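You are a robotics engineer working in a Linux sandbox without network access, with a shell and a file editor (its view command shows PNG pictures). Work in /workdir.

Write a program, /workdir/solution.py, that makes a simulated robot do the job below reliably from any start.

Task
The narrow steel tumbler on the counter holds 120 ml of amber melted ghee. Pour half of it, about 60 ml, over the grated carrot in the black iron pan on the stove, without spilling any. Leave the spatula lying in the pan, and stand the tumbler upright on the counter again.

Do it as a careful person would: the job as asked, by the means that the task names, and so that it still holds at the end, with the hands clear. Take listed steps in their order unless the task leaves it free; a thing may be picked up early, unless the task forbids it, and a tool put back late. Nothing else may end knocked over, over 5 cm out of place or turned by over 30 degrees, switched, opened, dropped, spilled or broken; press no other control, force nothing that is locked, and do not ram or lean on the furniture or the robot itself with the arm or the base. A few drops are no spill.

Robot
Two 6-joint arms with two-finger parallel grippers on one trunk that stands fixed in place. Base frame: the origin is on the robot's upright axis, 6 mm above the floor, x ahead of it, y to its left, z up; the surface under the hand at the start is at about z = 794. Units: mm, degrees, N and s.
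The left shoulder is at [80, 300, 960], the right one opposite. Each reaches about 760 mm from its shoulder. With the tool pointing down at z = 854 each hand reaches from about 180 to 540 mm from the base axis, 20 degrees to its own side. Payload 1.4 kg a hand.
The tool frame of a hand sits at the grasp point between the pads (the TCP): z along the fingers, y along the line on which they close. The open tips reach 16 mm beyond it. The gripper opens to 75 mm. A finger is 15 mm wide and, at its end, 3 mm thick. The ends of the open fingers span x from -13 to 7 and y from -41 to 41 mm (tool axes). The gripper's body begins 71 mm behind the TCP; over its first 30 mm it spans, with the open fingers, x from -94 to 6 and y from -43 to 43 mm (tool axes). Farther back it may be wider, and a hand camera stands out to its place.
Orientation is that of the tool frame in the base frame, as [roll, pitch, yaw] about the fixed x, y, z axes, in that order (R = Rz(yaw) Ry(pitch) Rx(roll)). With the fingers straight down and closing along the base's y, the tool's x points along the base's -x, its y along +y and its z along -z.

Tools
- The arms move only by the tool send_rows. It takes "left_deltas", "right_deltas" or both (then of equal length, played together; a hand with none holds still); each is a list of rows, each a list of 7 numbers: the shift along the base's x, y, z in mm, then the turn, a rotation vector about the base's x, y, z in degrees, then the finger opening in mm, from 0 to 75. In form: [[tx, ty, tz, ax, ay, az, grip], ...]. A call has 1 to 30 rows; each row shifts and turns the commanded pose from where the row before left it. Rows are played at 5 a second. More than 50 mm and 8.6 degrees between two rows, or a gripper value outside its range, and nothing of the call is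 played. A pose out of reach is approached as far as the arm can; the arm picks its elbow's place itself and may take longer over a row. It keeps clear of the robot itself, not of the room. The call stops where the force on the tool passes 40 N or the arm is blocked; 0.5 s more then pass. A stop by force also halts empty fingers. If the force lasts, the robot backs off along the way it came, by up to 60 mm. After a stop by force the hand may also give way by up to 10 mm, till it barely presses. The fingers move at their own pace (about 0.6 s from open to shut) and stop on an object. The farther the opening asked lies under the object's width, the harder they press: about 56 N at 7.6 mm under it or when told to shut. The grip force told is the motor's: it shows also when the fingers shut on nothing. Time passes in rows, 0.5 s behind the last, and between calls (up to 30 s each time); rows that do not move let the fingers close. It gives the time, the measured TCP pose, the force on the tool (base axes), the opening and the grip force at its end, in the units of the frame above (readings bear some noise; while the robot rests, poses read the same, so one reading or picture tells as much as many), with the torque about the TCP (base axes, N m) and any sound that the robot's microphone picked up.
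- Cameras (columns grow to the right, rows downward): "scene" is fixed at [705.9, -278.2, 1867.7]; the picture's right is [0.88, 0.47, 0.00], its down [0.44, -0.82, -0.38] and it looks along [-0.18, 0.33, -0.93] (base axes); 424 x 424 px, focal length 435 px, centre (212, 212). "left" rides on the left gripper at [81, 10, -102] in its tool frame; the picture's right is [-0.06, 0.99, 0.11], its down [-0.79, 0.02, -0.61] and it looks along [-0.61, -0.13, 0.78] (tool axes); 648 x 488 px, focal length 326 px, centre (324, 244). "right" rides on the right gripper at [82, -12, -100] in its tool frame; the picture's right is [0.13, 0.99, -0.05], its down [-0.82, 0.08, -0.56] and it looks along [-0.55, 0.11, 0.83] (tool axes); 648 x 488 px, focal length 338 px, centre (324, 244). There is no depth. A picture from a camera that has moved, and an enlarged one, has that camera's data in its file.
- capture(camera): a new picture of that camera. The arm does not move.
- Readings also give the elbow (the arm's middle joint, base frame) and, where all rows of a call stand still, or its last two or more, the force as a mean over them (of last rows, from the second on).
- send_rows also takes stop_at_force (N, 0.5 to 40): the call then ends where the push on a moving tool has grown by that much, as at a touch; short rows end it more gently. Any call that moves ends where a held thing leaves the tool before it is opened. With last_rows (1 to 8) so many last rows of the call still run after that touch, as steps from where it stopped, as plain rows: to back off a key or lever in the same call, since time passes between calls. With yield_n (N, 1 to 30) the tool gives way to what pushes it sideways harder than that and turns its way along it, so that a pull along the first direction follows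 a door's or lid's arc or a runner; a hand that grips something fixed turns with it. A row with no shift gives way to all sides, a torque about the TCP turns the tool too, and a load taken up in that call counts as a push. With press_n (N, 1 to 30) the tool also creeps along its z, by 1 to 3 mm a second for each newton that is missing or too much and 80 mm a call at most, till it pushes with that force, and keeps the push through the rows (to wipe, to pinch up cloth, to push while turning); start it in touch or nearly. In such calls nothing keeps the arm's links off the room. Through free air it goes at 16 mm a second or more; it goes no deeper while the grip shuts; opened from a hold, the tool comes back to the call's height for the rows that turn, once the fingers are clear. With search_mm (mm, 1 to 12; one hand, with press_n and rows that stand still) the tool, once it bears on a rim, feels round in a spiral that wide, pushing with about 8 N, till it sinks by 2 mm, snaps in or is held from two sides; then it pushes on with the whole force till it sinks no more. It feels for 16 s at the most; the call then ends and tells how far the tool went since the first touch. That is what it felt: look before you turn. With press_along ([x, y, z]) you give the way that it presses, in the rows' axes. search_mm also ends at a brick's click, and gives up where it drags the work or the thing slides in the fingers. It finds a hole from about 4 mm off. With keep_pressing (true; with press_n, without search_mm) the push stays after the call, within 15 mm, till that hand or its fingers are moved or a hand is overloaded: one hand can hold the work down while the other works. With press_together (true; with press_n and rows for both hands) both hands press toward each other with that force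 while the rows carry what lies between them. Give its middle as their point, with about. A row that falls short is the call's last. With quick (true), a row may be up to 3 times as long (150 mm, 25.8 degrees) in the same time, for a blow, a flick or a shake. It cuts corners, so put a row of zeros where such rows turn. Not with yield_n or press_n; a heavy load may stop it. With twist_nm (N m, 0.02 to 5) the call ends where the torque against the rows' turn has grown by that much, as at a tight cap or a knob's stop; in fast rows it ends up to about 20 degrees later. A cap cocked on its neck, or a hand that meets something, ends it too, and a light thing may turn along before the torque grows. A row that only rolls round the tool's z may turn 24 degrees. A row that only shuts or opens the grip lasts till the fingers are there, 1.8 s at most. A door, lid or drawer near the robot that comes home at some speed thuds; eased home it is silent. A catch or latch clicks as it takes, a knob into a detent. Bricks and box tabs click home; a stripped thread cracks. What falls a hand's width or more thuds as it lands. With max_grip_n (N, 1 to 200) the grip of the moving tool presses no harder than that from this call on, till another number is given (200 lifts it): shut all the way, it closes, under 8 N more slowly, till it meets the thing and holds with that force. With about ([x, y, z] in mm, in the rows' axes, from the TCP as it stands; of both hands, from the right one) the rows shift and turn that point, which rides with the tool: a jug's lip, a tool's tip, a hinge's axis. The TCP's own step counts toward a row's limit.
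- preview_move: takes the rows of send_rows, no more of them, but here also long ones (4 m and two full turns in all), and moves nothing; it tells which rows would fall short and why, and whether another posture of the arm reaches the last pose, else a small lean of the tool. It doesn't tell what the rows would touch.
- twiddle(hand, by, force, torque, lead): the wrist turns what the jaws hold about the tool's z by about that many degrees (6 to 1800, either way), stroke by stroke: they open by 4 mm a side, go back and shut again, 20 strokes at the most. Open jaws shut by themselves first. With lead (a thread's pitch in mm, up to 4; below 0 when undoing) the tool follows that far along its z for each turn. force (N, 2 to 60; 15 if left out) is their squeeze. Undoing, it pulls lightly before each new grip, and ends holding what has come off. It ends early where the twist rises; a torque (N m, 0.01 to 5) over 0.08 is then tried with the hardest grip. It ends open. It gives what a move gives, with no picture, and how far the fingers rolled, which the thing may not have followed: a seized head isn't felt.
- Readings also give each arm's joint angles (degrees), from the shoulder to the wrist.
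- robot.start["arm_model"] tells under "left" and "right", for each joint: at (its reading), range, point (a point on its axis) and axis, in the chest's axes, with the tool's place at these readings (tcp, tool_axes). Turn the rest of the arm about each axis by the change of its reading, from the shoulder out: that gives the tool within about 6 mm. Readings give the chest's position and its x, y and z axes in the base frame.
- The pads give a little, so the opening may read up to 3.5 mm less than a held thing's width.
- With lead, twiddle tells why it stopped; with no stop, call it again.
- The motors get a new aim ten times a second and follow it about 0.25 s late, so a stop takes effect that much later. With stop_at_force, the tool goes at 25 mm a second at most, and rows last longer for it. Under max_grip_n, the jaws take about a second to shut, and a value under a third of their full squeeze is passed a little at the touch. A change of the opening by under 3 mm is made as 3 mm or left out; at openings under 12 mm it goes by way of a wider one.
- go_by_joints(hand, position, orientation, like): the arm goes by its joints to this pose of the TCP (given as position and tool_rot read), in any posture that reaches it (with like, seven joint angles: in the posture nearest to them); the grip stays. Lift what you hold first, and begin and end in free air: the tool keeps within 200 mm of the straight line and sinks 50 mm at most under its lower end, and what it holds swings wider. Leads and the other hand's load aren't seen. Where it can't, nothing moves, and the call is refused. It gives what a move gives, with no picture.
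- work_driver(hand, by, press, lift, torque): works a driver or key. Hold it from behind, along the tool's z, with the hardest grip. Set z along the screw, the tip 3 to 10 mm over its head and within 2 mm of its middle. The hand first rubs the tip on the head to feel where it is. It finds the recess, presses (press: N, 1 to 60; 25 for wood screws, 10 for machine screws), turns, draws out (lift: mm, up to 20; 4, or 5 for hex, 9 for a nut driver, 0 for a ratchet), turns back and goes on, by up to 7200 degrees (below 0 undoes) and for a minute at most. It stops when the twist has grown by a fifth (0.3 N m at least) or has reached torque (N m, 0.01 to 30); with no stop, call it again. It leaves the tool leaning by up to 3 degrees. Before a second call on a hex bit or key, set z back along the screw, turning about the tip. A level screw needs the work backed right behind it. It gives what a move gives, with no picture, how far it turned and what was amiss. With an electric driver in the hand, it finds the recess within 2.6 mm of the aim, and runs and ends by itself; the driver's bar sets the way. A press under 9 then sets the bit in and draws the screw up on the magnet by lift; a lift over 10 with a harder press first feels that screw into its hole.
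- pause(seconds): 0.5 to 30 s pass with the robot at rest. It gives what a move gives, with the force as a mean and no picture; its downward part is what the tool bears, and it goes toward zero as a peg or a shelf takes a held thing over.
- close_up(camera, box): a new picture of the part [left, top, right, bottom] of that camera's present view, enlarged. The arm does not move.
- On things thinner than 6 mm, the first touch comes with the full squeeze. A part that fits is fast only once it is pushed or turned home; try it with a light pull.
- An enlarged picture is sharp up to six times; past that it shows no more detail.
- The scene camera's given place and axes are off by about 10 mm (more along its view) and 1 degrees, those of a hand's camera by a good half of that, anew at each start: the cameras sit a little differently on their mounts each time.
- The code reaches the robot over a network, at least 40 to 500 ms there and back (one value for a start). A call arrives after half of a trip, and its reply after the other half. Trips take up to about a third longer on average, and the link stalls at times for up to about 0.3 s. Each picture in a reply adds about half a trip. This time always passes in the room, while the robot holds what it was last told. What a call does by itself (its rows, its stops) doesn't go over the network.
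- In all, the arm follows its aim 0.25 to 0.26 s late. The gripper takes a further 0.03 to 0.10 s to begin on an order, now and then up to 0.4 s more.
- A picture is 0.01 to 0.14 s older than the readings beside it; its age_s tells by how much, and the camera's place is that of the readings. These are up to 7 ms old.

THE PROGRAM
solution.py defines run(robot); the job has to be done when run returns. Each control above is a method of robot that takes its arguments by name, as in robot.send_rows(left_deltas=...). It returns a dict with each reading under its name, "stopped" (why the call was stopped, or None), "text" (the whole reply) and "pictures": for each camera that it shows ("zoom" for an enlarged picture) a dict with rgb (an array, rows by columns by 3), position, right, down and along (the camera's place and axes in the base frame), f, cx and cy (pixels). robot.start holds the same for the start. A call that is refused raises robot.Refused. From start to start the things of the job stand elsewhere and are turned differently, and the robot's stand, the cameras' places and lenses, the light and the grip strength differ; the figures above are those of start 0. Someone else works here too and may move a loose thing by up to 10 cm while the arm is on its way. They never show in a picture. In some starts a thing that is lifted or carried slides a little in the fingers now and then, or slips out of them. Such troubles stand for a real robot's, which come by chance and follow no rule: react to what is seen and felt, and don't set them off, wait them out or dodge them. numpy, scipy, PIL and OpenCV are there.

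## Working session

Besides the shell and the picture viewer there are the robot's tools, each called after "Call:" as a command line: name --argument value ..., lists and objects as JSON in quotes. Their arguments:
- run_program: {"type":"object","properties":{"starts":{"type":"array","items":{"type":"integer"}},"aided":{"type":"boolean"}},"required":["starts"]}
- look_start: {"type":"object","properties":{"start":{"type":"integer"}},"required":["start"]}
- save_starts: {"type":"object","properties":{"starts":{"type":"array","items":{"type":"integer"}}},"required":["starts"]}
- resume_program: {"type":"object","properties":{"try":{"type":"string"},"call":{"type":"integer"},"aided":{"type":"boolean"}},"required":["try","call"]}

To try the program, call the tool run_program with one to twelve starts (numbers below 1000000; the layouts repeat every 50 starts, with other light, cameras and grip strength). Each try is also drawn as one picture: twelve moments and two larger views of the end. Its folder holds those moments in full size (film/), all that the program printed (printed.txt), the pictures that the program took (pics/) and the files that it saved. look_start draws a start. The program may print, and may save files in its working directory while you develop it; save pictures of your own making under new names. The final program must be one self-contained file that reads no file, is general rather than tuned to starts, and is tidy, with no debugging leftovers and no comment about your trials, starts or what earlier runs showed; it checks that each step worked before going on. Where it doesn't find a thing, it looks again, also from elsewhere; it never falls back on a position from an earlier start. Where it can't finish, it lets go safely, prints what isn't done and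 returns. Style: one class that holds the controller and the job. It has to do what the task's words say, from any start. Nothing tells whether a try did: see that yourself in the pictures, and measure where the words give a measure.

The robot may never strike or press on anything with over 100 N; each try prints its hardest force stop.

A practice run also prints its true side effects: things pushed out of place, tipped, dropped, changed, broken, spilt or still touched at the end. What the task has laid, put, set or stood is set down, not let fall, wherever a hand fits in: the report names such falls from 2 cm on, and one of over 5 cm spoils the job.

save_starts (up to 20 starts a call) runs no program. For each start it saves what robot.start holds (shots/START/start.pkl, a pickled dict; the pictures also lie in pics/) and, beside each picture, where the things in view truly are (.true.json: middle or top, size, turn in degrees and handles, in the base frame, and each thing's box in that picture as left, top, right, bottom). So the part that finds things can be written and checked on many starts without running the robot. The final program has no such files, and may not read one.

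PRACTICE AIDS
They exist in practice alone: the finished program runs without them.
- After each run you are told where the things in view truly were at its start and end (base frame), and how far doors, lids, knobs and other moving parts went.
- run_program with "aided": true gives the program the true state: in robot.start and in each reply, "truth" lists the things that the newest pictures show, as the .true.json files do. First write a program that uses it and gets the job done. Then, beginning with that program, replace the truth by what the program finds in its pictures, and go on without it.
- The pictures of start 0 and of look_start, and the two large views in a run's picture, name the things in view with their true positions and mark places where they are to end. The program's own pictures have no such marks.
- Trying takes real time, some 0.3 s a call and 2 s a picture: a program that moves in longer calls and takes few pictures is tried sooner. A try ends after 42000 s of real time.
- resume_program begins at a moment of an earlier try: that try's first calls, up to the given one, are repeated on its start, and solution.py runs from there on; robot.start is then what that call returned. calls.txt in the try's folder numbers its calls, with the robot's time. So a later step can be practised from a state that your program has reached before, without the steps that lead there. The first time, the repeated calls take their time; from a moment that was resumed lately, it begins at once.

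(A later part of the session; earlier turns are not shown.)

```bash
cd /workdir/dev; sed -n 420,760p sol.py
```

```text
        onset = self.brim_tilt(self.remaining)
        tilts = onset - 3, onset + 3, self.brim_tilt(self.to_keep()) + 2
        best = -np.inf, None
        for heading, swing in itertools.product((60, 70, 78, 85, 92), (-20, -5, 10)):
            plan = side, heading, swing, spots
            way = np.array([self.tilted(hand, plan, tilt) for tilt in tilts])
            landings = self.landing(plan, *self.tool_pose(hand, way[1:]))
            off_middle = length(landings).max(0)
            off_spatula = rod_distance(landings, *SPATULA[:, :2]).min(0)
            fit = np.flatnonzero((off_middle < FARTHEST_LANDING) & (off_spatula > 30))
            if not len(fit):
                continue
            room = self.room(hand, way[:, fit], True).min(0)
            merit = (160 - 0.3 * (local[fit, 2] - 60) - 0.015 * (off_middle[fit] - 45) ** 2
                     - 0.1 * np.maximum(32 - room, 0) ** 2 - 100 * (room < 3)
                     - 0.03 * np.maximum(62 - off_spatula[fit], 0) ** 2)
            if merit.max() > best[0]:
                best = merit.max(), (side, heading, swing, spots[fit[merit.argmax()]])
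        return best

    # Shapes in pictures.

    @staticmethod
    def edge_strength(picture, points, ways, sigma, strictness=0):
        """From 0 to 1: how clearly edges show at these points, running these ways."""
        down, right = np.gradient(blur(brightness(picture), sigma))
        pixels = project(picture, points)
        along = unit(project(picture, points + ways) - pixels) @ [1, 1j]
        slope = np.nan_to_num(sample(right, pixels) + 1j * sample(down, pixels)) / along
        step = sigma * np.maximum(abs(slope.imag) - strictness * abs(slope.real), 0)
        return step / (step + 0.08)

    @staticmethod
    def ring_votes(field, radius, width):
        """How well a field of doubled edge angles (complex) fits a ring round each cell."""
        size = int(radius + 4 * width)
        y, x = np.mgrid[-size:size + 1, -size:size + 1]
        ring = np.exp(-0.5 * ((np.hypot(x, y) - radius) / width) ** 2)
        ring = ring / ring.sum() * np.exp(2j * np.arctan2(y, x))
        return cv2.filter2D(field.real, -1, ring.real) + cv2.filter2D(field.imag, -1, ring.imag)

    def find_ring(self, picture, near, axis, radius, shade, cell, reach, spread):
        """The middle and the score of a thin ring, bright (shade 1) or dark (shade -1)."""
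        border = int(radius * (1 + spread) / cell) + 4
        steps = cell * np.arange(-border - reach // cell, border + reach // cell + 1)
        a, b = spokes(axis, 4)[:2]
        grid = near + steps[None, :, None] * a + steps[:, None, None] * b
        image = blur(shade * sample(brightness(picture), project(picture, grid)), 0.5)
        thin = cv2.morphologyEx(image, cv2.MORPH_TOPHAT, cv2.getStructuringElement(cv2.MORPH_ELLIPSE, (5, 5)))
        xx, yy, xy = (np.nan_to_num(cv2.Sobel(blur(-thin, 1), -1, *order)) / 4
                      for order in ((2, 0), (0, 2), (1, 1)))
        line, field = np.maximum(xx + yy, 0), xx - yy + 2j * xy
        field *= line / (line + 0.02) / (abs(field) + 1e-6)
        sizes = np.arange(radius * (1 - spread), radius * (1 + spread), cell)
        inner = np.s_[border:-border, border:-border]
        votes = np.array([self.ring_votes(field, size / cell, 1)[inner] for size in sizes])
        k, row, column = np.unravel_index(votes.argmax(), votes.shape)
        eye = picture["position"]
        return eye + (grid[inner][row, column] - eye) * radius / sizes[k], votes.max()

    def round_things(self, picture, height, radius, least):
        """The middles of round outlines at about this height, the clearest first."""
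        x, y = np.meshgrid(np.arange(150, 950, 2.0), np.arange(-950, 950, 2.0))
        grid = np.stack([x, y, np.full_like(x, height)], -1)
        image = blur(sample(brightness(picture), project(picture, grid)), 0.8)
        down, right = np.nan_to_num(np.gradient(image))
        field = (right + 1j * down) ** 2
        votes = self.ring_votes(field / (abs(field) + 0.001), radius / 2, 1.25)
        peaks = (votes == cv2.dilate(votes, np.ones((radius, radius)))) & (votes > least)
        return grid[peaks][np.argsort(-votes[peaks])]

    @staticmethod
    def trace_ring(picture, middle, axis, radius, shade, step, reach):
        """Pixels on a thin bright or dark line that runs near a circle."""
        radii = radius + np.arange(-reach - 10 * step, reach + 10 * step, step)
        pixels = project(picture, middle + radii[:, None] * spokes(axis, 120)[:, None])
        cuts = shade * gaussian_filter1d(sample(brightness(picture), pixels), 2, axis=1)
        rise = np.maximum(cuts[:, 10:-10] - cuts[:, :-20], 0)
        fall = np.maximum(cuts[:, 10:-10] - cuts[:, 20:], 0)
        line = np.nan_to_num(np.sqrt(rise * fall))
        return pixels[np.arange(len(line)), 10 + line.argmax(1)][line.max(1) > 0.04]

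    @staticmethod
    def is_carrot(picture):
        colour = np.log(blur(picture["rgb"].astype(np.float32), 1) + 8)
        redness = colour[..., 0] - colour[..., 1]
        return redness > np.percentile(redness, 30) + 0.22

    # The gauge.

    @staticmethod
    def volume(level, tilt=0):
        """The ml under a surface that crosses the tilted tumbler's axis at this level."""
        levels = np.arange(0.25, NECK_LEVEL, 0.5)
        radii = FLOOR_RADIUS + TAPER * levels
        chord = np.clip((levels - level) / max(np.tan(np.radians(tilt)), 0.02) / radii, -1, 1)
        return (radii ** 2 * (np.arccos(chord) - chord * np.sqrt(1 - chord ** 2))).sum() / 2000

    def brim_tilt(self, amount):
        """The tilt at which the tumbler just holds this many ml."""
        def excess(tilt):
            return self.volume(NECK_LEVEL - NECK_RADIUS * np.tan(np.radians(tilt)), tilt) - amount
        return brentq(excess, 1, 89)

    def to_keep(self):
        full = self.full or self.remaining
        return full - (full / 2 + PORTION) / 2

    @staticmethod
    def ghee_edge(picture, rim, axis, upright):
        """Pixels where the ghee meets the steel."""
        red, green, blue = np.moveaxis(picture["rgb"].astype(np.float32) + 6, -1, 0)
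        yellow = blur(np.log((red + green) / 2 / blue), 0.8)
        corners = project(picture, rim + (RIM_RADIUS - 1.7) * spokes(axis, 120))
        mouth = cv2.fillPoly(np.zeros(yellow.shape, np.uint8), [corners.round().astype(np.int32)], 1)
        tints = yellow[mouth > 0]
        steel = np.median(tints[tints < np.percentile(tints, 15) + 0.1])
        pools = outlines((yellow > steel + (0.13 if upright else 0.09)) & (mouth > 0), 3)
        if not pools:
            return np.zeros((0, 2))
        areas = [cv2.contourArea(part) for part in pools]
        pool = np.vstack([part[::2] for part, area in zip(pools, areas) if area >= max(areas) / 4])
        hull = cv2.fillConvexPoly(np.zeros_like(mouth), cv2.convexHull(pool), 1)
        in_mouth, in_pool = (cv2.erode(mask, np.ones((7, 7)), borderValue=0)[pool[:, 1], pool[:, 0]]
                             for mask in (mouth, hull))
        edge = pool[in_mouth > in_pool]
        outward = unit(edge - pool.mean(0) + 1e-6)
        if len(edge) < 30:
            return edge
        if not upright:
            contrast = sample(yellow, edge - 4 * outward) - sample(yellow, edge + 4 * outward)
            return (edge + 0.8 * outward)[contrast > 0.1]
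        # Seen from above, the colour fades toward the wall, and the edge is a step in brightness.
        steps = np.arange(-3, 9, 0.25)
        cuts = sample(brightness(picture), edge[:, None] + steps[:, None] * outward[:, None])
        slopes = np.nan_to_num(gaussian_filter1d(cuts, 2.5, axis=1, order=1))
        return edge + steps[6 + slopes[:, 6:-6].argmax(1), None] * outward

    @staticmethod
    def look_in(picture, pixels, rim, axis, upward, level):
        """Follow rays into the tumbler: how far outside the pool they meet the ghee's level,
        and where on the floor, from its middle, they end."""
        floor = rim - DEPTH * axis
        surface = on_plane(picture, pixels, floor + level * axis, upward) - floor
        levels = surface @ axis
        ashore = np.maximum(length(np.cross(surface, axis)) - FLOOR_RADIUS - TAPER * levels, -levels / 2)
        ways = unit(rays(picture, pixels))
        bent = (ways - (ways @ upward)[:, None] * upward) / REFRACTIVE_INDEX
        bent -= np.sqrt(1 - length(bent) ** 2)[:, None] * upward
        ways = np.where(levels[:, None] > 0, bent, ways)
        return ashore, surface - ways * (levels / (ways @ axis))[:, None]

    def floor_seam(self, picture, state, reach):
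        """Pixels on the dark line round the tumbler's floor."""
        rim, axis = state[:2]
        neck = rim - (DEPTH - NECK_LEVEL) * axis
        lines = cv2.morphologyEx(blur(brightness(picture), 0.6), cv2.MORPH_BLACKHAT, np.ones((5, 5)))
        pixels = np.argwhere(lines > 0.05)[np.argsort(-lines[lines > 0.05]), ::-1]
        pixels = pixels[length(on_plane(picture, pixels, neck, axis) - neck) < NECK_RADIUS - 2]
        ashore, points = self.look_in(picture, pixels, *state)
        near = (abs(length(points) - SEAM_RADIUS) < reach) & (abs(ashore) > 1)
        sectors = (points[near] @ spokes(axis, 90).T).argmax(1)
        return pixels[near][np.unique(sectors, return_index=True)[1]]

    def gauge(self, picture, near, axis, reach, spread, upward=None):
        """The tumbler's rim and axis, the true upward and the ml in it, or None.

        The arguments are first guesses. Without upward, the tumbler stands.
        """
        rim, score = self.find_ring(picture, near, axis, RIM_RADIUS, 1, 0.6, reach, spread)
        if score < 0.15:
            return None
        outline = self.ghee_edge(picture, rim, axis, upward is None or angle(axis, upward) < 25)
        if len(outline) < 30:
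            return None

        def state(fit):
            along = tipped(axis, fit[3:5])
            return fit[:3], along, along if upward is None else tipped(upward, fit[5:7]), fit[7]

        def misfit(fit):
            now = state(fit)
            return np.concatenate([
                (length(on_plane(picture, bead, *now[:2]) - now[0]) - RIM_RADIUS) / 0.3,
                self.look_in(picture, edge, *now)[0] / 0.3,
                (length(self.look_in(picture, seam, *now)[1]) - SEAM_RADIUS) / 0.5,
                fit[3:5] / 2,
                np.repeat(fit[5:7] / 6, 80)])  # in many small terms, which the robust loss leaves whole

        def agreement(fit):
            ashore = self.look_in(picture, outline, *state(fit))[0]
            return np.sum(np.exp(-(ashore / 1.5) ** 2) - (ashore > 2.5))

        fit = max((np.array([*rim, a, b, 0, 0, level]) for a, b, level
                   in itertools.product((0, -4, 4), (0, -4, 4), range(-30, 90, 3))), key=agreement)
        seam = outline[:0]
        for window in (6, 3, 1.5, 1.5):
            # Glare and shadow make false shores, which lie inside the pool.
            edge = outline[self.look_in(picture, outline, *state(fit))[0] > -min(window + 1, 4)]
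            bead = self.trace_ring(picture, *state(fit)[:2], RIM_RADIUS, 1, 0.15, min(window, 2.5))
            result = least_squares(misfit, fit, loss="cauchy" if len(seam) else "soft_l1", ftol=1e-4)
            fit, seen = result.x, len(bead) + len(edge) + len(seam)
            seam = self.floor_seam(picture, state(fit), window)
        if np.mean(abs(result.fun[:seen]) < 1.7) < 0.58 or len(edge) < 20 or length(fit[5:7]) > 12:
            return None
        rim, along, normal, level = state(fit)
        return rim, along, normal, self.volume(level, angle(along, normal))

    # Looking.

    def calibrate(self, picture):
        """How far a hand's camera sits from its given place, by the open fingers' edges."""
        edges = np.vstack([FINGER_EDGES, FINGER_EDGES * [1, -1, 1]])
        points = np.linspace(edges[:, 0], edges[:, 1], 14).reshape(-1, 3)
        ways = np.tile(unit(edges[:, 1] - edges[:, 0]), (14, 1))
        shift = np.zeros(3)
        for step, count, sigma in ((2, 9, 3), (0.5, 5, 1.2)):
            shifts = shift + lattice(step, count)
            scores = self.edge_strength(picture, points - shifts[:, None], ways, sigma).mean(1)
            shift = shifts[scores.argmax()]
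        return shift

    def capture(self, camera):
        return dict(self.robot.capture(camera=camera)["pictures"][camera])

    def hand_picture(self):
        """A picture from the working hand, with its camera's data in the tool frame."""
        picture = self.capture(self.hand)
        place, axes = self.read_pose(self.hand)
        picture["position"] = picture["position"] - place
        for key in ("position", "right", "down", "along"):
            picture[key] = picture[key] @ axes
        if self.hand not in self.camera_shift:
            self.camera_shift[self.hand] = self.calibrate(picture)
        picture["position"] += self.camera_shift[self.hand]
        self.picture = picture
        return picture

    def scene_close_up(self, middle, radius):
        scene = self.robot.start["pictures"]["scene"]
        half = radius * scene["f"] / ((middle - scene["position"]) @ scene["along"])
        pixel = np.clip(project(scene, middle), half, np.array(scene["rgb"].shape[1::-1]) - half)
        box = [int(value) for value in (*(pixel - half), *(pixel + half))]
        return self.robot.close_up(camera="scene", box=box)["pictures"]["zoom"]

    def find_carrot(self, scene):
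        """The middle of the largest patch of carrot colour that has about the pan's size."""
        height = ROUGH_COUNTER + PAN_HEIGHT - CARROT_DEPTH
        largest, middle = 12000, None
        for outline in outlines(self.is_carrot(scene), 5):
            patch = on_plane(scene, outline, height * UP, UP)[:, :2].astype(np.float32)
            centre, radius = cv2.minEnclosingCircle(patch)
            if radius < 1.25 * PAN_RADIUS and cv2.contourArea(patch) > largest:
                largest, middle = cv2.contourArea(patch), np.array([*centre, height])
        return middle

    def find_pan(self, scene):
        """Place the pan by its rim, and tell from the spatula's handle how it is turned."""
        carrot = self.find_carrot(scene)
        if carrot is None:
            return False
        picture = self.scene_close_up(carrot - 70 * X, 270)
        pan, score = self.find_ring(picture, carrot + CARROT_DEPTH * UP, UP, PAN_RADIUS, -1, 1.3, 45, 0.06)
        turns = Rotation.from_rotvec(np.radians(np.arange(-45, 45, 0.5))[:, None] * UP).as_matrix()
        way = unit(SPATULA[1] - SPATULA[0])
        handle, across = np.linspace(*SPATULA, 54)[13:-1], 10.5 * unit(np.cross(UP, way))
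        scores = np.minimum(*(
            self.edge_strength(picture, pan + side @ turns.transpose(0, 2, 1), (turns @ way)[:, None], 1.5)
            for side in (handle + across, handle - across))).mean(1)
        if score < 0.12 or scores.max() < 0.2:
            return False
        self.pan, self.cooker_axes = pan, turns[scores.argmax()]
        return True

    def find_tumbler(self, view, camera):
        """Look closely at the round things that hold something amber."""
        colour = np.log(blur(view["rgb"].astype(np.float32), 0.7) + 6)
        amber = colour[..., 0] - colour[..., 2]
        disc = np.arange(4, 37, 4)[:, None, None] * spokes(UP, 24)
        height = self.pan[2] - PAN_HEIGHT + RIM_HEIGHT
        tops = self.round_things(view, height, 35, 0.33)
        for top in sorted(tops, key=lambda top: length(top - self.pan)):
            tints = np.nan_to_num(sample(amber, project(view, top + disc)))
            if length(top - self.pan) < 240 or np.percentile(tints, 88) < np.median(tints[-1]) + 0.25:
                continue
            if camera == "scene":
                found = self.gauge(self.scene_close_up(top, 85), top, UP, 20, 0.05)
            else:
                found = self.gauge(view, top, UP, 20, 0.15)
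            if found and angle(found[1], UP) < 10:
                self.foot = found[0] - RIM_HEIGHT * UP
                return True
        return False

    def search_counter(self):
        """Look for the tumbler with the hands' cameras, from above the counter."""
        found = False
        for hand in sorted(SIDES, key=lambda hand: length(self.arm_base(hand) - self.pan)):
            side = SIDES[hand]
            for bearing in (50, 20, -15):
                self.move(hand, np.array([side * bearing, 340.0, 1230, 72, -side * 42, -side * MAX_ROLL]), 35)
                found = self.find_tumbler(self.capture(hand), hand)
                if found:
                    break
            self.move(hand, self.parked[hand], 35)
            if found:
                break
        return found

    def survey(self):
        """Find the pan, the tumbler and the pots near it; if they don't show, look again."""
        for bearing in (30, 45, 65):
            self.clear_view(bearing)
            scene = self.capture("scene")
            if self.find_pan(scene) and (self.find_tumbler(scene, "scene")
                                         or bearing == 65 and self.search_counter()):
                self.pots = [(pot, radius + 8) for rise, radius in ((105, 80), (82, 40))
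                             for pot in self.round_things(scene, self.foot[2] + rise, radius, 0.42)
                             if radius + 25 < length((pot - self.foot)[:2]) < 400]
                return
        raise RuntimeError("the pan with the spatula or the upright tumbler is not to be seen")

    def upward(self):
        """The true upward in the working hand's tool frame."""
        read = self.read_pose(self.hand)[1][2]
        return unit(read - np.cross(self.lean, read))

    def see_standing(self, reach):
        """Place the standing tumbler by the hand's camera. Gives its rim and axis in the tool frame."""
        place, axes = self.read_pose(self.hand)
        upward = self.upward()
        near = (self.stand - place) @ axes + RIM_HEIGHT * upward
        for _ in range(2):
            found = self.gauge(self.hand_picture(), near, upward, reach + 10, 0.3)
            if not found or angle(found[1], axes[2]) > 11:  # where glare hides the ghee, the rim will do
                rim, score = self.find_ring(self.picture, near, upward, RIM_RADIUS, 1, 0.6, reach + 10, 0.3)
                found = score > 0.25 and (rim, upward)
            if found and length(np.cross(found[0] - near, upward)) < reach:
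                rim, axis = found[:2]
                self.stand = place + axes @ (rim - RIM_HEIGHT * axis)
                self.lean = np.cross(axis, axes[2])
```

```bash
cd /workdir/dev; sed -n 760,1100p sol.py; cat ed.py wrap.py
```

```text
                self.lean = np.cross(axis, axes[2])
                return rim, axis
        raise RuntimeError("the tumbler does not stand where it was")

    def see_held(self):
        """Note how the tumbler now sits in the fingers. Gives the true upward and the ml."""
        for _ in range(3):
            found = self.gauge(self.hand_picture(), *self.held, 20, 0.45, self.upward())
            if found and self.grips():
                self.held = found[:2]
                return found[2:]
        raise RuntimeError("the tumbler with the ghee does not show in the hand")

    def grips(self):
        return self.held is not None and 48 < self.reply[self.hand + "_finger_gap"] < 73

    def sits_well(self):
        """Whether the tumbler is held near enough as it was taken to pour from it."""
        rim, axis = self.held
        slide = rim - USUAL_HOLD[0]
        return -8 < slide @ AXIS < 16 and abs(slide @ AHEAD) < 9 and angle(axis, AXIS) < 7

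    def view_of_pan(self):
        """The hand's last picture, the pose it was taken in, and where in it the pan's rim may show."""
        rim, axis = self.held
        hand = np.vstack([rim + (RIM_RADIUS + 2) * spokes(axis, 40), HAND_OUTLINE, HAND_OUTLINE * [1, -1, 1]])
        hidden = self.is_carrot(self.picture).astype(np.float32)
        cv2.fillConvexPoly(hidden, cv2.convexHull(project(self.picture, hand).astype(np.int32)), 1)
        place, axes = self.read_pose(self.hand)
        return (self.picture, place, axes @ Rotation.from_rotvec(self.lean).as_matrix(),
                1 - cv2.morphologyEx(hidden, cv2.MORPH_CLOSE, np.ones((9, 9))))

    def see_pan(self, views):
        """Tie the arm's readings to the pan, by its rim in the hand's pictures."""
        ring = spokes(UP, 120)
        searches = (5, (22, 22, 7), 3.5), (3, 7, 2.2), (1, 6, 1.2)
        for step, counts, sigma in searches if len(views) == 1 else searches[1:]:
            shifts, scores = self.shift + lattice(step, counts), 0
            for picture, place, axes, free in views:
                points = (self.pan + shifts[:, None] + PAN_RADIUS * ring - place) @ axes
                strength = self.edge_strength(picture, points, np.cross(UP, ring) @ axes, sigma, 3)
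                scores += np.nansum(strength * sample(free, project(picture, points)), 1)
            self.shift = shifts[scores.argmax()]
        carrot = self.pan + self.shift - CARROT_DEPTH * UP + np.arange(40, 130, 20)[:, None, None] * ring
        bare = np.nanmean([sample(free, project(picture, (carrot - place) @ axes))
                           for picture, place, axes, free in views])
        if not (scores.max() > 10 + 4 * len(views) and bare < 0.55):
            raise RuntimeError("the pan with the carrot does not show under the tumbler")

    # The job.

    def clear_view(self, bearing):
        """Raise the arms that are near the stove and swing them outward."""
        carrot = self.find_carrot(self.robot.start["pictures"]["scene"])
        for hand, side in SIDES.items():
            near = carrot is None or abs(carrot[1] - self.arm_base(hand)[1]) < 650
            if (near or bearing > 30) and side * self.aim[hand][0] < bearing - 3:
                if self.read_pose(hand)[0][2] < ROUGH_COUNTER + 150:
                    self.move(hand, self.aim[hand] + [0, -20, 80, -5, 0, 0], 35)
                self.parked[hand][0] = side * bearing
                self.move(hand, self.parked[hand], 35)

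    def pick_up(self, hand, roll):
        self.hand = hand
        self.travel(hand, self.beside(hand, self.foot, roll, *APPROACH[0]))
        top = self.foot + RIM_HEIGHT * UP
        seen, score = self.find_ring(self.scene_close_up(top, 100), top, UP, RIM_RADIUS, 1, 0.6, 55, 0.01)
        if score > 0.2 and length((seen - top)[:2]) > 12:
            raise RuntimeError("the tumbler has been moved")
        self.stand = self.foot
        self.see_standing(55)
        for behind, above in APPROACH[1:]:
            for _ in range(4):
                self.move(hand, self.beside(hand, self.stand, roll, behind, above))
                rim, axis = self.see_standing(15)
                miss = rim - (RIM_HEIGHT - GRIP_HEIGHT - above) * axis - (behind - GRIP_DEPTH) * AHEAD
                if abs(miss[1]) < 2.5 and length(miss) < 6:
                    break
            if abs(miss[1]) > 5 or length(miss) > 10:
                raise RuntimeError("the fingers do not line up with the tumbler")
        self.shift = self.stand - self.foot
        self.held, self.squeeze = (rim, axis), 0
        self.send(hand, np.zeros((4, 6)), max_grip_n=GRIP_FORCE)
        # Fingers told to shut would drive the tapered tumbler up; at a set width they cradle it.
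        self.squeeze = max(self.reply[hand + "_finger_gap"] - 3, 0)
        self.play(hand, np.zeros((2, 6)))
        amount = self.see_held()[1]
        self.move(hand, self.beside(hand, self.stand, roll, 0, LIFT), settle=2)
        if abs(self.see_held()[1] - amount) > 8:
            raise RuntimeError("the ghee's level is not clear")
        self.full, self.remaining = self.full or amount, amount

    def carry_to(self, foot, roll):
        """Bring the tumbler upright to just above a place on the counter."""
        self.foot, self.stand = foot, foot + self.shift
        self.travel(self.hand, self.beside(self.hand, self.stand, roll, 0, LIFT + 14))

    def aim_over_carrot(self, side):
        """Bring the lip over the carrot, just short of pouring."""
        hand, onset, views = self.hand, self.brim_tilt(self.remaining), []
        self.travel(hand, self.tilted(hand, self.pour_plan(side), onset - 26))
        for tilt in (onset - 17, onset - 10, onset - 4):
            self.reply = self.robot.pause(seconds=1)
            self.see_held()
            views.append(self.view_of_pan())
            self.see_pan(views)
            self.plan = self.pour_plan(side)
            self.move(hand, self.tilted(hand, self.plan, tilt), 8, settle=1)

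    def pour_plan(self, side):
        merit, plan = self.best_pour(self.hand, side)
        if merit < 0:
            raise RuntimeError("the lip cannot be brought over the carrot")
        return plan

    def let_run(self):
        """Tilt by steps until the gauge shows what is to be kept."""
        hand, keep = self.hand, self.to_keep()
        tilt, last = self.brim_tilt(self.remaining) - 4, self.brim_tilt(keep) + 1.5
        before = np.inf
        for _ in range(40):
            upward, amount = self.see_held()
            if amount < keep or tilt > last + 6:
                return
            lacking = min(last - angle(upward, self.held[1]), last + 1 - tilt)
            if lacking > 0.6 or before - amount < 1:
                tilt += np.clip(0.7 * lacking, 0.5, 4)
                self.move(hand, self.tilted(hand, self.plan, tilt), 6)
            else:
                self.reply = self.robot.pause(seconds=0.5)
            if length(self.landing(self.plan, *self.read_pose(hand))) > FARTHEST_LANDING + 8:
                raise RuntimeError("the lip is not well over the carrot")
            before = amount

    def stop_running(self):
        """Tilt back over the carrot and let the last drop fall there."""
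        plan, self.plan = (*self.plan[:3], self.plan[3] + 8 * UP), None
        onset = self.brim_tilt(self.remaining)
        for tilt in (onset + 3, onset - 4):
            self.move(self.hand, self.tilted(self.hand, plan, tilt), 12)
        self.reply = self.robot.pause(seconds=2)
        self.move(self.hand, self.tilted(self.hand, plan, onset - 14))

    def pour(self, side):
        """Pour, gauge the tumbler upright over the counter, and top up if too little has run."""
        at_counter = self.shift
        place = self.best_place((self.hand, side))
        for _ in range(3):
            if self.poured_enough() or not self.sits_well():
                return
            try:
                self.aim_over_carrot(side)
                self.let_run()
            finally:
                if self.plan:
                    self.stop_running()
                self.shift = at_counter
            self.carry_to(*place)
            self.remaining = self.see_held()[1]

    def poured_enough(self):
        return self.full is not None and self.remaining < self.to_keep() + 6

    def set_down(self):
        """Lower the tumbler until the counter bears it, let go and see that it stands."""
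        hand, roll = self.hand, self.posture(self.hand)[5]
        self.move(hand, self.beside(hand, self.stand, roll, 0, LIFT), settle=1)
        lags = []
        for above in range(LIFT - 4, -33, -4):
            self.drive(hand, self.beside(hand, self.stand, roll, 0, above) + self.sag[hand], 4)
            lags.append(self.read_pose(hand)[0][2] - above)
            if lags[-1] - min(lags) > 9:
                break
        else:
            raise RuntimeError("the counter is not felt under the tumbler")
        self.let_go()
        self.see_standing(20)

    def let_go(self):
        self.held = None
        self.play(self.hand, np.zeros((4, 6)))
        self.sag[self.hand] = self.aim[self.hand] - self.posture(self.hand)

    def withdraw(self):
        """Draw the open fingers back along their length and park the arm."""
        hand = self.hand
        if self.stand is not None:
            place, axes = self.read_pose(hand)
            rise = self.stand[2] + GRIP_HEIGHT + APPROACH[0][1] - place[2]
            for part in (0.4, 1) if rise > 10 else ():
                point = part * rise * (AHEAD * APPROACH[0][0] / APPROACH[0][1] - AXIS)
                self.move(hand, self.posture_for(hand, point, place, axes[2], self.posture(hand)[5]))
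        self.travel(hand, self.parked[hand])
        self.hand = self.stand = None
        self.shift, self.lean = np.zeros(3), np.zeros(3)

    def work(self):
        """One round: pour if an arm that reaches the pan can take the tumbler, else move it there."""
        ways = list(itertools.product(SIDES, (-1, 1)))
        grasps = {way: self.best_grasp(*way, self.foot) for way in ways}
        merits = {way: self.best_pour(*way)[0] - 15 * self.unfinished.count(way) for way in ways}
        pourers = [way for way in ways if merits[way] > max(0, max(merits.values()) - 20)]
        if not pourers:
            raise RuntimeError("no arm reaches over the carrot")
        pourer = max(pourers, key=lambda way: grasps[way][0] + 0.2 * merits[way])
        taker = max(ways, key=lambda way: grasps[way][0] * 0.7 ** self.unfinished.count(way))
        if grasps[pourer][0] >= min(ENOUGH_ROOM, grasps[taker][0] - 3):
            taker = pourer
        if grasps[taker][0] < 0:
            raise RuntimeError("there is no room to take the tumbler")
        self.unfinished.append(taker)
        self.pick_up(taker[0], grasps[taker][1])
        if taker == pourer:
            self.pour(pourer[1])
        else:
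            places = {way: self.best_place(taker, way) for way in pourers}
            pourer = max(pourers, key=lambda way: self.best_grasp(*way, places[way][0])[0])
            self.carry_to(*places[pourer])
            self.see_held()
        self.set_down()
        self.withdraw()
        self.unfinished.pop()

    def make_safe(self):
        """After a failed step: stand the tumbler on the counter and take the hand away."""
        if self.grips():
            self.carry_to(*self.best_place((self.hand, np.sign(self.aim[self.hand][5]))))
            with contextlib.suppress(RuntimeError):
                self.remaining = self.see_held()[1]
            self.set_down()
        elif self.held is not None:
            self.let_go()
        if self.hand:
            self.withdraw()

    def run(self):
        for rounds_left in range(ROUNDS, -3, -1):
            try:
                self.make_safe()
                self.survey()
                if self.poured_enough() or rounds_left <= 0:
                    return self.report(True)
                self.work()
            except (RuntimeError, ValueError, cv2.error, self.robot.Refused) as trouble:
                print(f"Trouble: {trouble}.")
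        return self.report(False)

    def report(self, stands):
        poured = self.full - self.remaining if self.full else 0
        if stands and self.poured_enough() and self.remaining > self.to_keep() - 12:
            print(f"Done: about {poured:.0f} of {self.full:.0f} ml are poured, and the tumbler stands.")
        else:
            print(f"Not done: about {poured:.0f} ml are poured where {PORTION} ml were asked, and the "
                  f"tumbler {'stands' if stands else 'is not seen to stand'} on the counter.")


def run(robot):
    GheePourer(robot).run()
import re
def rd(): return open('/workdir/dev/sol.py').read()
def wr(s): open('/workdir/dev/sol.py','w').write(s)
def rep(a,b,n=1):
    s=rd(); assert s.count(a)>=1,('missing',a); assert n!=1 or s.count(a)==1,('many',a); wr(s.replace(a,b))
def method(name,text):
    s=rd(); m=re.search(r'(    @staticmethod\n)?    def %s\(.*?(?=\n    @static|\n    def |\n    # [A-Z][^\n]*\n\n|\n\ndef run)'%name,s,re.S); assert m,name
    wr(s[:m.start()]+(text.strip('\n')+'\n' if text else '')+s[m.end()+(0 if text else 1):])


def run(robot):
    import pickle, time, traceback
    np.set_printoptions(precision=1, suppress=True, linewidth=250)
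    log, lines, stack = [('start', robot.start)], [], ['-']
    class Proxy:
        start, Refused = robot.start, robot.Refused
        def __getattr__(s, name):
            def call(**kw):
                r = getattr(robot, name)(**kw); r = dict(r); r['args'] = kw
                log.append((stack[-1], r)); return r
            return call
    job = GheePourer(Proxy())
    def short(v):
        if isinstance(v, (tuple, list)): return '(' + ' '.join(map(short, v)) + ')'
        if isinstance(v, dict): return 'pic'
        if isinstance(v, float): return '%.2f' % v
        if isinstance(v, np.ndarray) and v.shape == (3,) and abs(length(v) - 1) < 1e-6: return 'u' + str(np.degrees([v @ AHEAD, v[1], v @ AXIS]))
        return str(v)
    def spy(name, tag):
        f = getattr(job, name)
        def g(*a, **k):
            if tag: stack.append(name)
            r = 'raised'
            try:
                r = f(*a, **k); return r
            finally:
                if tag: stack.pop()
                x = ''
                if name in ('move', 'drive'):
                    x = f"err {job.read_pose(a[0])[0] - job.tool_pose(a[0], a[1])[0]} sag {job.sag[a[0]]}" + (f" room {job.room(a[0], job.posture(a[0]), job.held is not None):.0f}" if job.foot is not None else '')
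                if name.startswith('see'): x = f"stand {job.stand} shift {job.shift} lean {np.degrees(job.lean)} gap {job.reply[job.hand + '_finger_gap']}"
                if name == 'survey': x = f"pan {job.pan} foot {job.foot} pots {short(job.pots)}"
                if name == 'see_pan': x += " score 0"; a = ()
                if name == 'gauge':
                    log[-1][1]['gauge'] = (name, a, r, job.held); a = ()
                    tr = {t['name']: t for t in log[-1][1].get('truth') or []}.get('steel tumbler', {})
                    if r and r != 'raised': x = f"tilt {angle(r[1], r[2]):.1f} true {tr.get('tilt')}" + (f" land {job.landing(job.plan, *job.read_pose(job.hand))}" if job.plan else ''); r = (np.array([r[0] @ AHEAD, r[0][1], r[0] @ AXIS]), r[1], r[3])
                if name == 'find_ring': a = ()
                if not (name == 'drive' and stack[-1] == 'move') and not (name == 'find_ring' and stack[-1] not in ('see_over_pan', 'find_pan', 'pick_up')):
                    lines.append(f"{len(log) - 1} t{job.reply['time']:.0f} {name}{short(a)} -> {short(r) if r is not None else ''} {x}")
        setattr(job, name, g)
    for n in 'move survey find_pan search_counter see_standing see_held see_pan let_run aim_over_carrot set_down pick_up withdraw travel'.split(): spy(n, True)
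    for n in 'drive gauge find_ring calibrate best_pour best_place'.split(): spy(n, False)
    try:
        job.run()
    finally:
        pickle.dump(log, open('log.pkl', 'wb')); open('trace.txt', 'w').write('\n'.join(lines) + '\n')
```

```bash
cd /workdir/dev; cat t31.py dg.py crop.py tr.sh mkset3.py t30.py; ls /workdir /workdir/runs* | head -60
```

```text
from dg import *
import sol
D={d['lab']:d for d in pickle.load(open('set3.pkl','rb'))}
ls=sol.least_squares
for a in sys.argv[1:]:
    s=G()
    def spy(*a,**k):
        r=ls(*a,**k);nb=len(s.d[0]);ns=len(s.d.get(2,()));f=abs(r.fun[:-4])<1.7
        print('  ',r.x,[f"{p.sum()}/{len(p)}" for p in (f[:nb],f[nb:len(f)-ns],f[len(f)-ns:])]);return r
    sol.least_squares=spy;print(a);s.gauge(*D[a]['args'])
# replay the gauge on logged pictures and draw it:  dg.py run:start:call ...
from crop import *
class G(GheePourer):
    def __init__(s): s.d={}
    def ghee_edge(s,*a): s.d[1]=r=GheePourer.ghee_edge(*a); return r
    def trace_ring(s,*a): s.d[0]=r=GheePourer.trace_ring(*a); return r
    def floor_seam(s,*a): s.d[2]=r=super().floor_seam(*a); return r
if __name__=='__main__':
  ims=[];lab=[]
  for a in sys.argv[1:]:
    run,i,k=a.split(':');e=LOG(run,int(i))[int(k)][1];name,args,res,held=e['gauge'];s=G();r=s.gauge(*args);p=args[0]
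    rim,axis=r[:2] if r else (s.find_ring(p,args[1],args[2],RIM_RADIUS,1,.6,args[3],args[4])[0],args[2])
    c=project(p,rim);R=int(length(project(p,rim+42*spokes(axis,8))-c).max());k=310/(2*R)
    im=cv2.warpAffine((255*(p['rgb']/255)**.6).astype(np.uint8),np.array([[k,0,155-k*c[0]],[0,k,155-k*c[1]]]),(310,310))
    for j,P in s.d.items():
        for u,v in (P-c)*k+155: cv2.circle(im,(int(u+.5),int(v+.5)),j!=1,((255,0,0),(0,255,255),(0,0,255))[j],-1) if 0 else cv2.circle(im,(int(u+.5),int(v+.5)),int(j!=1),((255,0,0),(0,255,255),(0,0,255))[j],-1)
    ims.append(im);lab.append(a+(f' {angle(r[1],r[2]):.0f} {r[3]:.0f}' if r else ' none'))
  sheet(ims,'s.png',min(6,len(ims)),310,310,lab)
from sol import *
from data import *
from sheet import sheet
import sys
np.set_printoptions(precision=1,suppress=True,linewidth=200)
import functools
@functools.cache
def LOG(run,i): return pickle.load(open(f'/workdir/runs/{run}_start{i}/log.pkl','rb'))
if __name__=='__main__':
  ims=[];lab=[]
  for a in sys.argv[2:]:
    i,k=map(int,a.split(':'));L=LOG(sys.argv[1],i)
    name,args,res,held=L[k][1]['gauge'];p=args[0];im=(255*(p['rgb']/255)**.8).astype(np.uint8).copy()
    rim,axis=USUAL_HOLD if held else args[1:3]
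    c=project(p,rim);r=int(length(project(p,rim+48*spokes(axis,4)[0])-c));ims.append(cv2.getRectSubPix(im,(2*r,2*r),tuple(c)));lab.append(a)
  sheet(ims,'s.png',min(len(ims),5),360,360,lab)
#!/bin/bash
# tr.sh RUN START pattern [from to]
awk -v a=${4:-0} -v b=${5:-9999} '$1>=a && $1<=b' ../runs/$1_start$2/trace.txt | grep -E "$3" | sed -E 's/ +/ /g; s/\[ /[/g; s/ \]/]/g; s/sag \[[^]]*\]//; s/\(\) ->//' | cut -c1-190
from crop import *
import glob,re
out=[]
for d in pickle.load(open('set2.pkl','rb')):
    out.append(dict(lab=d['lab'],kind='tilted' if d['tilt']>12 else 'held',args=(d['pic'],*d['held'],20,.45,d['up']),tilt=d['tilt'],old=d['res']))
G=GheePourer.__new__(GheePourer)
for d in pickle.load(open('set.pkl','rb')):
    if d['kind'] in('stand','scene'):
        a=(d['pic'],*d['args'][:4]);out.append(dict(lab=d['lab'],kind=d['kind'],args=a,tilt=0,old=G.gauge(*a)))
for f in sorted(glob.glob('/workdir/runs/0*_start*/log.pkl')):
    run,i=re.search(r'runs/(\d+)_start(\d+)',f).groups()
    if int(run)<10: continue
    for k,(t,r) in enumerate(pickle.load(open(f,'rb'))):
        if 'gauge' not in r: continue
        tr={x['name']:x for x in r.get('truth') or []}.get('steel tumbler',{'tilt':0})
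        name,args,res,h=r['gauge'];kind='scene' if r['args']['camera']=='scene' else 'stand' if not h else 'tilted' if tr['tilt']>12 else 'held'
        if int(run)<12 and h: continue
        out.append(dict(lab=f'{run}:{i}:{k}',kind=kind,args=args,tilt=tr['tilt'],old=res))
pickle.dump(out,open('set3.pkl','wb'))
import collections;print(collections.Counter(d['kind'] for d in out))
# compare the present gauge with the logged results
from crop import *
from multiprocessing import Pool
D=[d for d in pickle.load(open('set3.pkl','rb')) if d['kind'] in sys.argv[1:]];G=GheePourer.__new__(GheePourer)
def f(d): return G.gauge(*d['args'])
def sh(g,d): return f"{(np.array([AHEAD,Y,AXIS])@(g[0]-d['args'][1])).round()} a{angle(g[1],d['args'][2]):.0f} t{angle(g[1],g[2])-d['tilt']:+.0f} {g[3]:.0f}" if g else 'none'
R=Pool(2).map(f,D)
for d,g in zip(D,R):
    o=d['old']
    if not g or not o or abs(g[3]-o[3])>(3 if d['kind'] in('tilted','held') else 6) or length(g[0]-o[0])>(3 if d['kind']!='scene' else 10) or angle(g[1],o[1])>1.5 or abs(angle(g[1],g[2])-d['tilt'])>5.5 and d['kind']=='tilted': print(d['lab'],d['kind'],d['tilt'],sh(o,d),'->',sh(g,d))
print(len(D))
/workdir:
dev
pics
runs
shots
solution.py
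start0

/workdir/runs:
003_start0
004_start2
005_start0
006_start10
006_start13
006_start14
006_start20
006_start24
006_start32
006_start33
006_start34
006_start36
006_start4
006_start5
006_start9
007_start10
008_start10
008_start3
009_start1
009_start12
009_start16
009_start3
009_start35
009_start4
010_start1
010_start12
010_start3
010_start35
011_start3
011_start35
012_start50
012_start55
012_start71
012_start74
012_start78
012_start81
012_start82
012_start88
013_start54
013_start64
013_start71
013_start77
013_start78
013_start79
013_start86
014_start102
014_start108
014_start111
014_start117
014_start118
014_start119
```

```bash
cd /workdir/dev; ./tr.sh 014 118 'gauge|see_held|best_p|survey|pick_up|set_down' | cut -c1-220 | grep -v "^[0-9]* t[0-9]* gauge.*tilt [1-9][0-9]" | head -120
```

```text
7 t8 gauge ([908.5 -207.7 -355.8] u[40.1 1.2 -40.9] 114.43) tilt 0.0 true 0
7 t8 survey pan [747.5 30.8 1004.8] foot [390.9 -207.7 797.] pots (([706. -304. 902.] 88) ([566. -484. 879.] 48) ([698. -462. 879.] 48))
7 t8 best_pour(left -1) -> (119.53 (-1 78 -20 [696.7 59.5 1104.8])) 
7 t8 best_pour(left 1) -> (140.04 (1 85 -20 [686.7 59.3 1094.8])) 
7 t8 best_pour(right -1) -> (94.45 (-1 92 -5 [686.5 69.2 1084.8])) 
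7 t8 best_pour(right 1) -> (91.12 (1 85 -20 [657.5 28.5 1094.8])) 
12 t16 gauge ([104.6 -16.7 -61.4] u[-1.6 -2.8 57.2] 117.45) tilt 0.0 true 0
14 t21 gauge ([45.3 1.5 -10.5] u[0.2 -0.6 57.3] 117.49) tilt 0.0 true 0
16 t24 gauge ([17.4 -0.2 13.8] u[0.7 -0.1 57.3] 118.06) tilt 0.0 true 0
18 t26 gauge ([-5.4 -0.3 33.6] u[0.8 -0.2 57.3] 118.93) tilt 0.0 true 0
21 t30 gauge ([-6. 0.2 33.7] u[0.9 -0.2 57.3] 118.88) tilt 0.2 true 0
21 t30 see_held (u[0.7 -0.1 57.3] 118.88) stand [393.6 -180.4 798.8] shift [2.7 27.3 1.8] lean [2. -0.8 2.] gap 63.3
24 t33 gauge ([-6. 0. 33.2] u[0.9 -0.1 57.3] 119.35) tilt 1.0 true 1
24 t33 see_held (u[-0.1 0.1 57.3] 119.35) stand [393.6 -180.4 798.8] shift [2.7 27.3 1.8] lean [2. -0.8 2.] gap 63.3
24 t33 pick_up(right 103) -> 
24 t33 best_place((right 1) (left 1)) -> ([429.8 -166.7 797.] 115) 
28 t38 gauge ([-6.1 0.2 33.3] u[0.9 -0.1 57.3] 119.41) tilt 1.1 true 1
28 t38 see_held (u[0.9 1. 57.3] 119.41) stand [432.5 -139.4 798.8] shift [2.7 27.3 1.8] lean [2. -0.8 2.] gap 63.3
39 t50 gauge ([-6.4 1.9 38.3] u[2.3 0.3 57.3] 117.91) tilt 0.0 true 0
39 t50 set_down 
47 t62 gauge ([936. -168.9 -326.5] u[40.1 1. -40.9] 114.46) tilt 0.0 true 0
47 t62 survey pan [748.2 31.4 1004.8] foot [431. -168.9 795.7] pots (([706. -304. 900.7] 88) ([564. -486. 877.7] 48) ([700. -464. 877.7] 48))
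47 t62 best_pour(left -1) -> (119.88 (-1 78 -20 [697.4 60. 1104.8])) 
47 t62 best_pour(left 1) -> (140.40 (1 85 -20 [687.4 59.8 1094.8])) 
47 t62 best_pour(right -1) -> (92.32 (-1 92 -5 [716.6 90.6 1084.8])) 
47 t62 best_pour(right 1) -> (87.23 (1 85 -20 [658.2 29. 1084.8])) 
52 t74 gauge ([65.6 -32.4 -60.3] u[-0.5 1.2 57.3] 116.80) tilt 0.0 true 0
54 t77 gauge ([49.8 0.1 -11.4] u[-0.1 0.4 57.3] 117.94) tilt 0.0 true 0
56 t80 gauge ([17.7 4.4 12.6] u[0.5 -0. 57.3] 117.14) tilt 0.0 true 0
58 t82 gauge ([16.4 2.7 14.] u[0.5 -0.3 57.3] 117.18) tilt 0.0 true 0
60 t83 gauge ([16.5 -0. 15.5] u[0.4 -0.1 57.3] 117.19) tilt 0.0 true 0
62 t86 gauge ([-2.6 -0.9 34.7] u[0.4 0.3 57.3] 118.57) tilt 0.0 true 0
65 t90 gauge ([-3.9 0.6 34.4] u[0.4 0.6 57.3] 118.57) tilt 0.6 true 0
65 t90 see_held (u[0.2 0.1 57.3] 118.57) stand [433.4 -136.6 798.5] shift [2.3 32.3 2.8] lean [-0.6 0. -0.6] gap 63.3
69 t94 gauge ([-3.6 0.8 34.4] u[0.5 0.6 57.3] 118.48) tilt 1.2 true 1
69 t94 see_held (u[-0.6 -0.1 57.3] 118.48) stand [433.4 -136.6 798.5] shift [2.3 32.3 2.8] lean [-0.6 0. -0.6] gap 63.3
69 t94 pick_up(right -99) -> 
69 t94 best_place((right -1) (left 1)) -> ([431. -168.9 795.7] -99) 
73 t99 gauge ([-3.5 0.8 34.5] u[0.5 0.6 57.3] 118.44) tilt 1.0 true 1
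73 t99 see_held (u[0.3 -0.4 57.3] 118.44) stand [433.4 -136.6 798.5] shift [2.3 32.3 2.8] lean [-0.6 0. -0.6] gap 63.3
84 t110 gauge ([-2.9 0.8 34.4] u[2.3 0.4 57.2] 118.36) tilt 0.0 true 0
84 t110 set_down 
92 t126 gauge ([938. -169.5 -324.7] u[40.1 1.1 -40.9] 114.31) tilt 0.0 true 0
92 t126 survey pan [748.5 31.2 1004.8] foot [433.6 -169.5 795.9] pots (([706. -304. 900.9] 88) ([566. -484. 877.9] 48) ([700. -464. 877.9] 48))
92 t126 best_pour(left -1) -> (119.69 (-1 78 -20 [697.7 59.9 1104.8])) 
92 t126 best_pour(left 1) -> (140.34 (1 85 -20 [687.7 59.6 1094.8])) 
92 t126 best_pour(right -1) -> (92.71 (-1 92 -5 [716.9 90.4 1084.8])) 
92 t126 best_pour(right 1) -> (87.36 (1 85 -20 [658.5 28.9 1084.8])) 
98 t141 gauge ([70.3 -33.5 -57.6] u[-0.9 1.7 57.3] 116.63) tilt 0.0 true 0
100 t144 gauge ([50.6 1.1 -11.1] u[0.1 0.3 57.3] 117.78) tilt 0.0 true 0
102 t146 gauge ([43.7 2. -12.2] u[0.1 -0.2 57.3] 117.66) tilt 0.0 true 0
104 t148 gauge ([17.6 1. 13.9] u[0.4 0.2 57.3] 116.95) tilt 0.0 true 0
106 t150 gauge ([-5.7 0.7 33.5] u[1. -0. 57.3] 118.53) tilt 0.0 true 0
109 t154 gauge ([-6. 0.2 33.3] u[1.1 -1. 57.3] 118.56) tilt 0.5 true 1
109 t154 see_held (u[1.1 -0.5 57.3] 118.56) stand [436. -137.2 799.2] shift [2.3 32.3 3.3] lean [-0.6 -0.1 -0.6] gap 63.0
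113 t158 gauge ([-5.8 0.3 33.4] u[1.1 -1. 57.3] 118.42) tilt 0.5 true 1
113 t158 see_held (u[0.6 -1.2 57.3] 118.42) stand [436. -137.2 799.2] shift [2.3 32.3 3.3] lean [-0.6 -0.1 -0.6] gap 63.0
113 t158 pick_up(right -107) -> 
113 t158 best_place((right -1) (left 1)) -> ([433.6 -169.5 795.9] -115) 
117 t163 gauge ([-5.9 0.4 33.1] u[1.1 -1.1 57.3] 118.67) tilt 1.1 true 1
117 t163 see_held (u[1.8 -1.9 57.2] 118.67) stand [436. -137.2 799.2] shift [2.3 32.3 3.3] lean [-0.6 -0.1 -0.6] gap 63.0
126 t173 gauge ([-5.9 -1. 32.9] u[1.8 -1.9 57.2] 119.04) tilt 0.0 true 0
126 t173 set_down 
134 t189 gauge ([939.2 -165.4 -323.9] u[40.1 1. -40.9] 114.98) tilt 0.0 true 0
134 t189 survey pan [747.2 31.6 1004.8] foot [435.1 -165.4 796.1] pots (([706. -306. 901.1] 88) ([566. -484. 878.1] 48) ([698. -462. 878.1] 48))
134 t189 best_pour(left -1) -> (121.06 (-1 78 -20 [675.9 69.1 1104.8])) 
134 t189 best_pour(left 1) -> (141.25 (1 85 -20 [696.6 49.8 1094.8])) 
134 t189 best_pour(right -1) -> (92.19 (-1 92 -5 [715.2 90.5 1084.8])) 
134 t189 best_pour(right 1) -> (86.86 (1 85 -20 [657.3 28.4 1084.8])) 
140 t204 gauge ([72.6 -35.9 -56.8] u[-1.2 1.6 57.3] 116.74) tilt 0.0 true 0
142 t208 gauge ([49.2 3.6 -11.3] u[-0.1 0.4 57.3] 117.58) tilt 0.0 true 0
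144 t209 gauge ([44.1 1. -11.4] u[0. 0.2 57.3] 117.22) tilt 0.0 true 0
146 t212 gauge ([16.7 0.3 13.7] u[0.5 -0.2 57.3] 117.23) tilt 0.0 true 0
148 t214 gauge ([-5.3 0.4 35.] u[1. -0.3 57.3] 119.02) tilt 0.0 true 0
151 t218 gauge ([-5.7 0.5 34.9] u[1. -0.5 57.3] 118.75) tilt 0.3 true 0
151 t218 see_held (u[0.7 -0.3 57.3] 118.75) stand [437.6 -133.5 799.8] shift [2.5 31.9 3.7] lean [-0.6 -0.4 -0.6] gap 63.3
154 t221 gauge ([-6. 0.4 34.7] u[1. -0.5 57.3] 118.76) tilt 1.1 true 1
154 t221 see_held (u[-0.1 -0.2 57.3] 118.76) stand [437.6 -133.5 799.8] shift [2.5 31.9 3.7] lean [-0.6 -0.4 -0.6] gap 63.3
154 t221 pick_up(right -115) -> 
154 t221 best_place((right -1) (left 1)) -> ([435.1 -165.4 796.1] -115) 
158 t226 gauge ([-5.8 0.4 34.9] u[1.1 -0.4 57.3] 118.60) tilt 0.6 true 1
158 t226 see_held (u[0.7 -0.8 57.3] 118.60) stand [437.6 -133.5 799.8] shift [2.5 31.9 3.7] lean [-0.6 -0.4 -0.6] gap 63.3
168 t239 gauge ([-5.5 -1.1 34.3] u[3.1 -1.2 57.2] 118.26) tilt 0.0 true 0
168 t239 set_down 
176 t255 gauge ([940.7 -164.3 -321.6] u[40.1 1. -40.9] 115.01) tilt 0.0 true 0
176 t255 survey pan [747.2 31.6 1004.8] foot [437.7 -164.3 795.6] pots (([706. -306. 900.6] 88) ([566. -484. 877.6] 48) ([700. -464. 877.6] 48))
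176 t255 best_pour(left -1) -> (120.92 (-1 78 -20 [675.9 69.1 1104.8])) 
176 t255 best_pour(left 1) -> (141.14 (1 85 -20 [696.6 49.8 1094.8])) 
176 t255 best_pour(right -1) -> (94.68 (-1 92 -5 [685.9 69.5 1084.8])) 
176 t255 best_pour(right 1) -> (90.66 (1 85 -20 [657.3 28.4 1084.8])) 
181 t268 gauge ([72.8 -35.7 -57.4] u[-1.3 1.6 57.3] 116.74) tilt 0.0 true 0
183 t271 gauge ([48.6 2.2 -11.] u[-0.1 0.6 57.3] 117.70) tilt 0.0 true 0
185 t274 gauge ([19.5 2.8 14.4] u[0.3 -0.4 57.3] 117.26) tilt 0.0 true 0
187 t275 gauge ([16.3 1.2 14.3] u[0.5 -0.4 57.3] 117.16) tilt 0.0 true 0
189 t278 gauge ([-5.7 -2.2 34.9] u[1. 0.3 57.3] 119.09) tilt 0.0 true 0
192 t282 gauge ([-6.6 0.6 33.1] u[0.9 0. 57.3] 118.82) tilt 0.3 true 0
192 t282 see_held (u[0.9 -0.3 57.3] 118.82) stand [440.1 -132.2 799.8] shift [2.4 32. 4.2] lean [-0.5 -0.3 -0.5] gap 63.3
196 t286 gauge ([-6.6 0.7 33.2] u[0.9 0. 57.3] 118.86) tilt 1.0 true 1
196 t286 see_held (u[-0. -0.2 57.3] 118.86) stand [440.1 -132.2 799.8] shift [2.4 32. 4.2] lean [-0.5 -0.3 -0.5] gap 63.3
196 t286 pick_up(right -115) -> 
196 t286 best_place((right -1) (left 1)) -> ([437.7 -164.3 795.6] -115) 
200 t291 gauge 
201 t291 gauge 
202 t291 gauge 
202 t291 see_held raised stand [440.1 -132.2 799.8] shift [2.4 32. 4.2] lean [-0.5 -0.3 -0.5] gap 65.1
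202 t291 best_place((right -1.00)) -> ([437.7 -164.3 795.6] -115.00) 
206 t297 see_held (u[-0.1 -1.1 57.3] 117.87) stand [440.1 -132.2 799.8] shift [2.4 32. 4.2] lean [-0.5 -0.3 -0.5] gap 65.1
217 t312 gauge ([-4.9 0.5 26.1] u[16. -0.1 55.] 117.93) tilt 0.0 true 0
217 t312 set_down 
225 t329 gauge ([942.8 -163.7 -319.6] u[40.1 1.1 -40.9] 114.38) tilt 0.0 true 0
225 t329 survey pan [747.5 30.8 1004.8] foot [440.7 -163.7 795.7] pots (([706. -306. 900.7] 88) ([566. -484. 877.7] 48) ([698. -462. 877.7] 48))
225 t329 best_pour(left -1) -> (121.15 (-1 78 -20 [676.5 69. 1104.8])) 
225 t329 best_pour(left 1) -> (140.97 (1 85 -20 [697. 49.5 1094.8])) 
225 t329 best_pour(right -1) -> (94.78 (-1 92 -5 [686.5 69.2 1084.8])) 
225 t329 best_pour(right 1) -> (90.28 (1 85 -20 [657.5 28.5 1084.8])) 
230 t338 gauge ([106.6 -12.5 -60.6] u[-1.9 -3. 57.2] 117.95) tilt 0.0 true 0
232 t342 gauge ([45.6 1. -7.3] u[-0.6 -0.9 57.3] 117.23) tilt 0.0 true 0
234 t344 gauge ([16.9 -0.3 14.9] u[0.4 -0.2 57.3] 117.98) tilt 0.0 true 0
236 t346 gauge ([-5.3 -1.1 34.2] u[1. -0. 57.3] 119.36) tilt 0.0 true 0
239 t351 gauge ([-5.3 0.2 34.3] u[1. 0.4 57.3] 118.82) tilt 0.4 true 0
```

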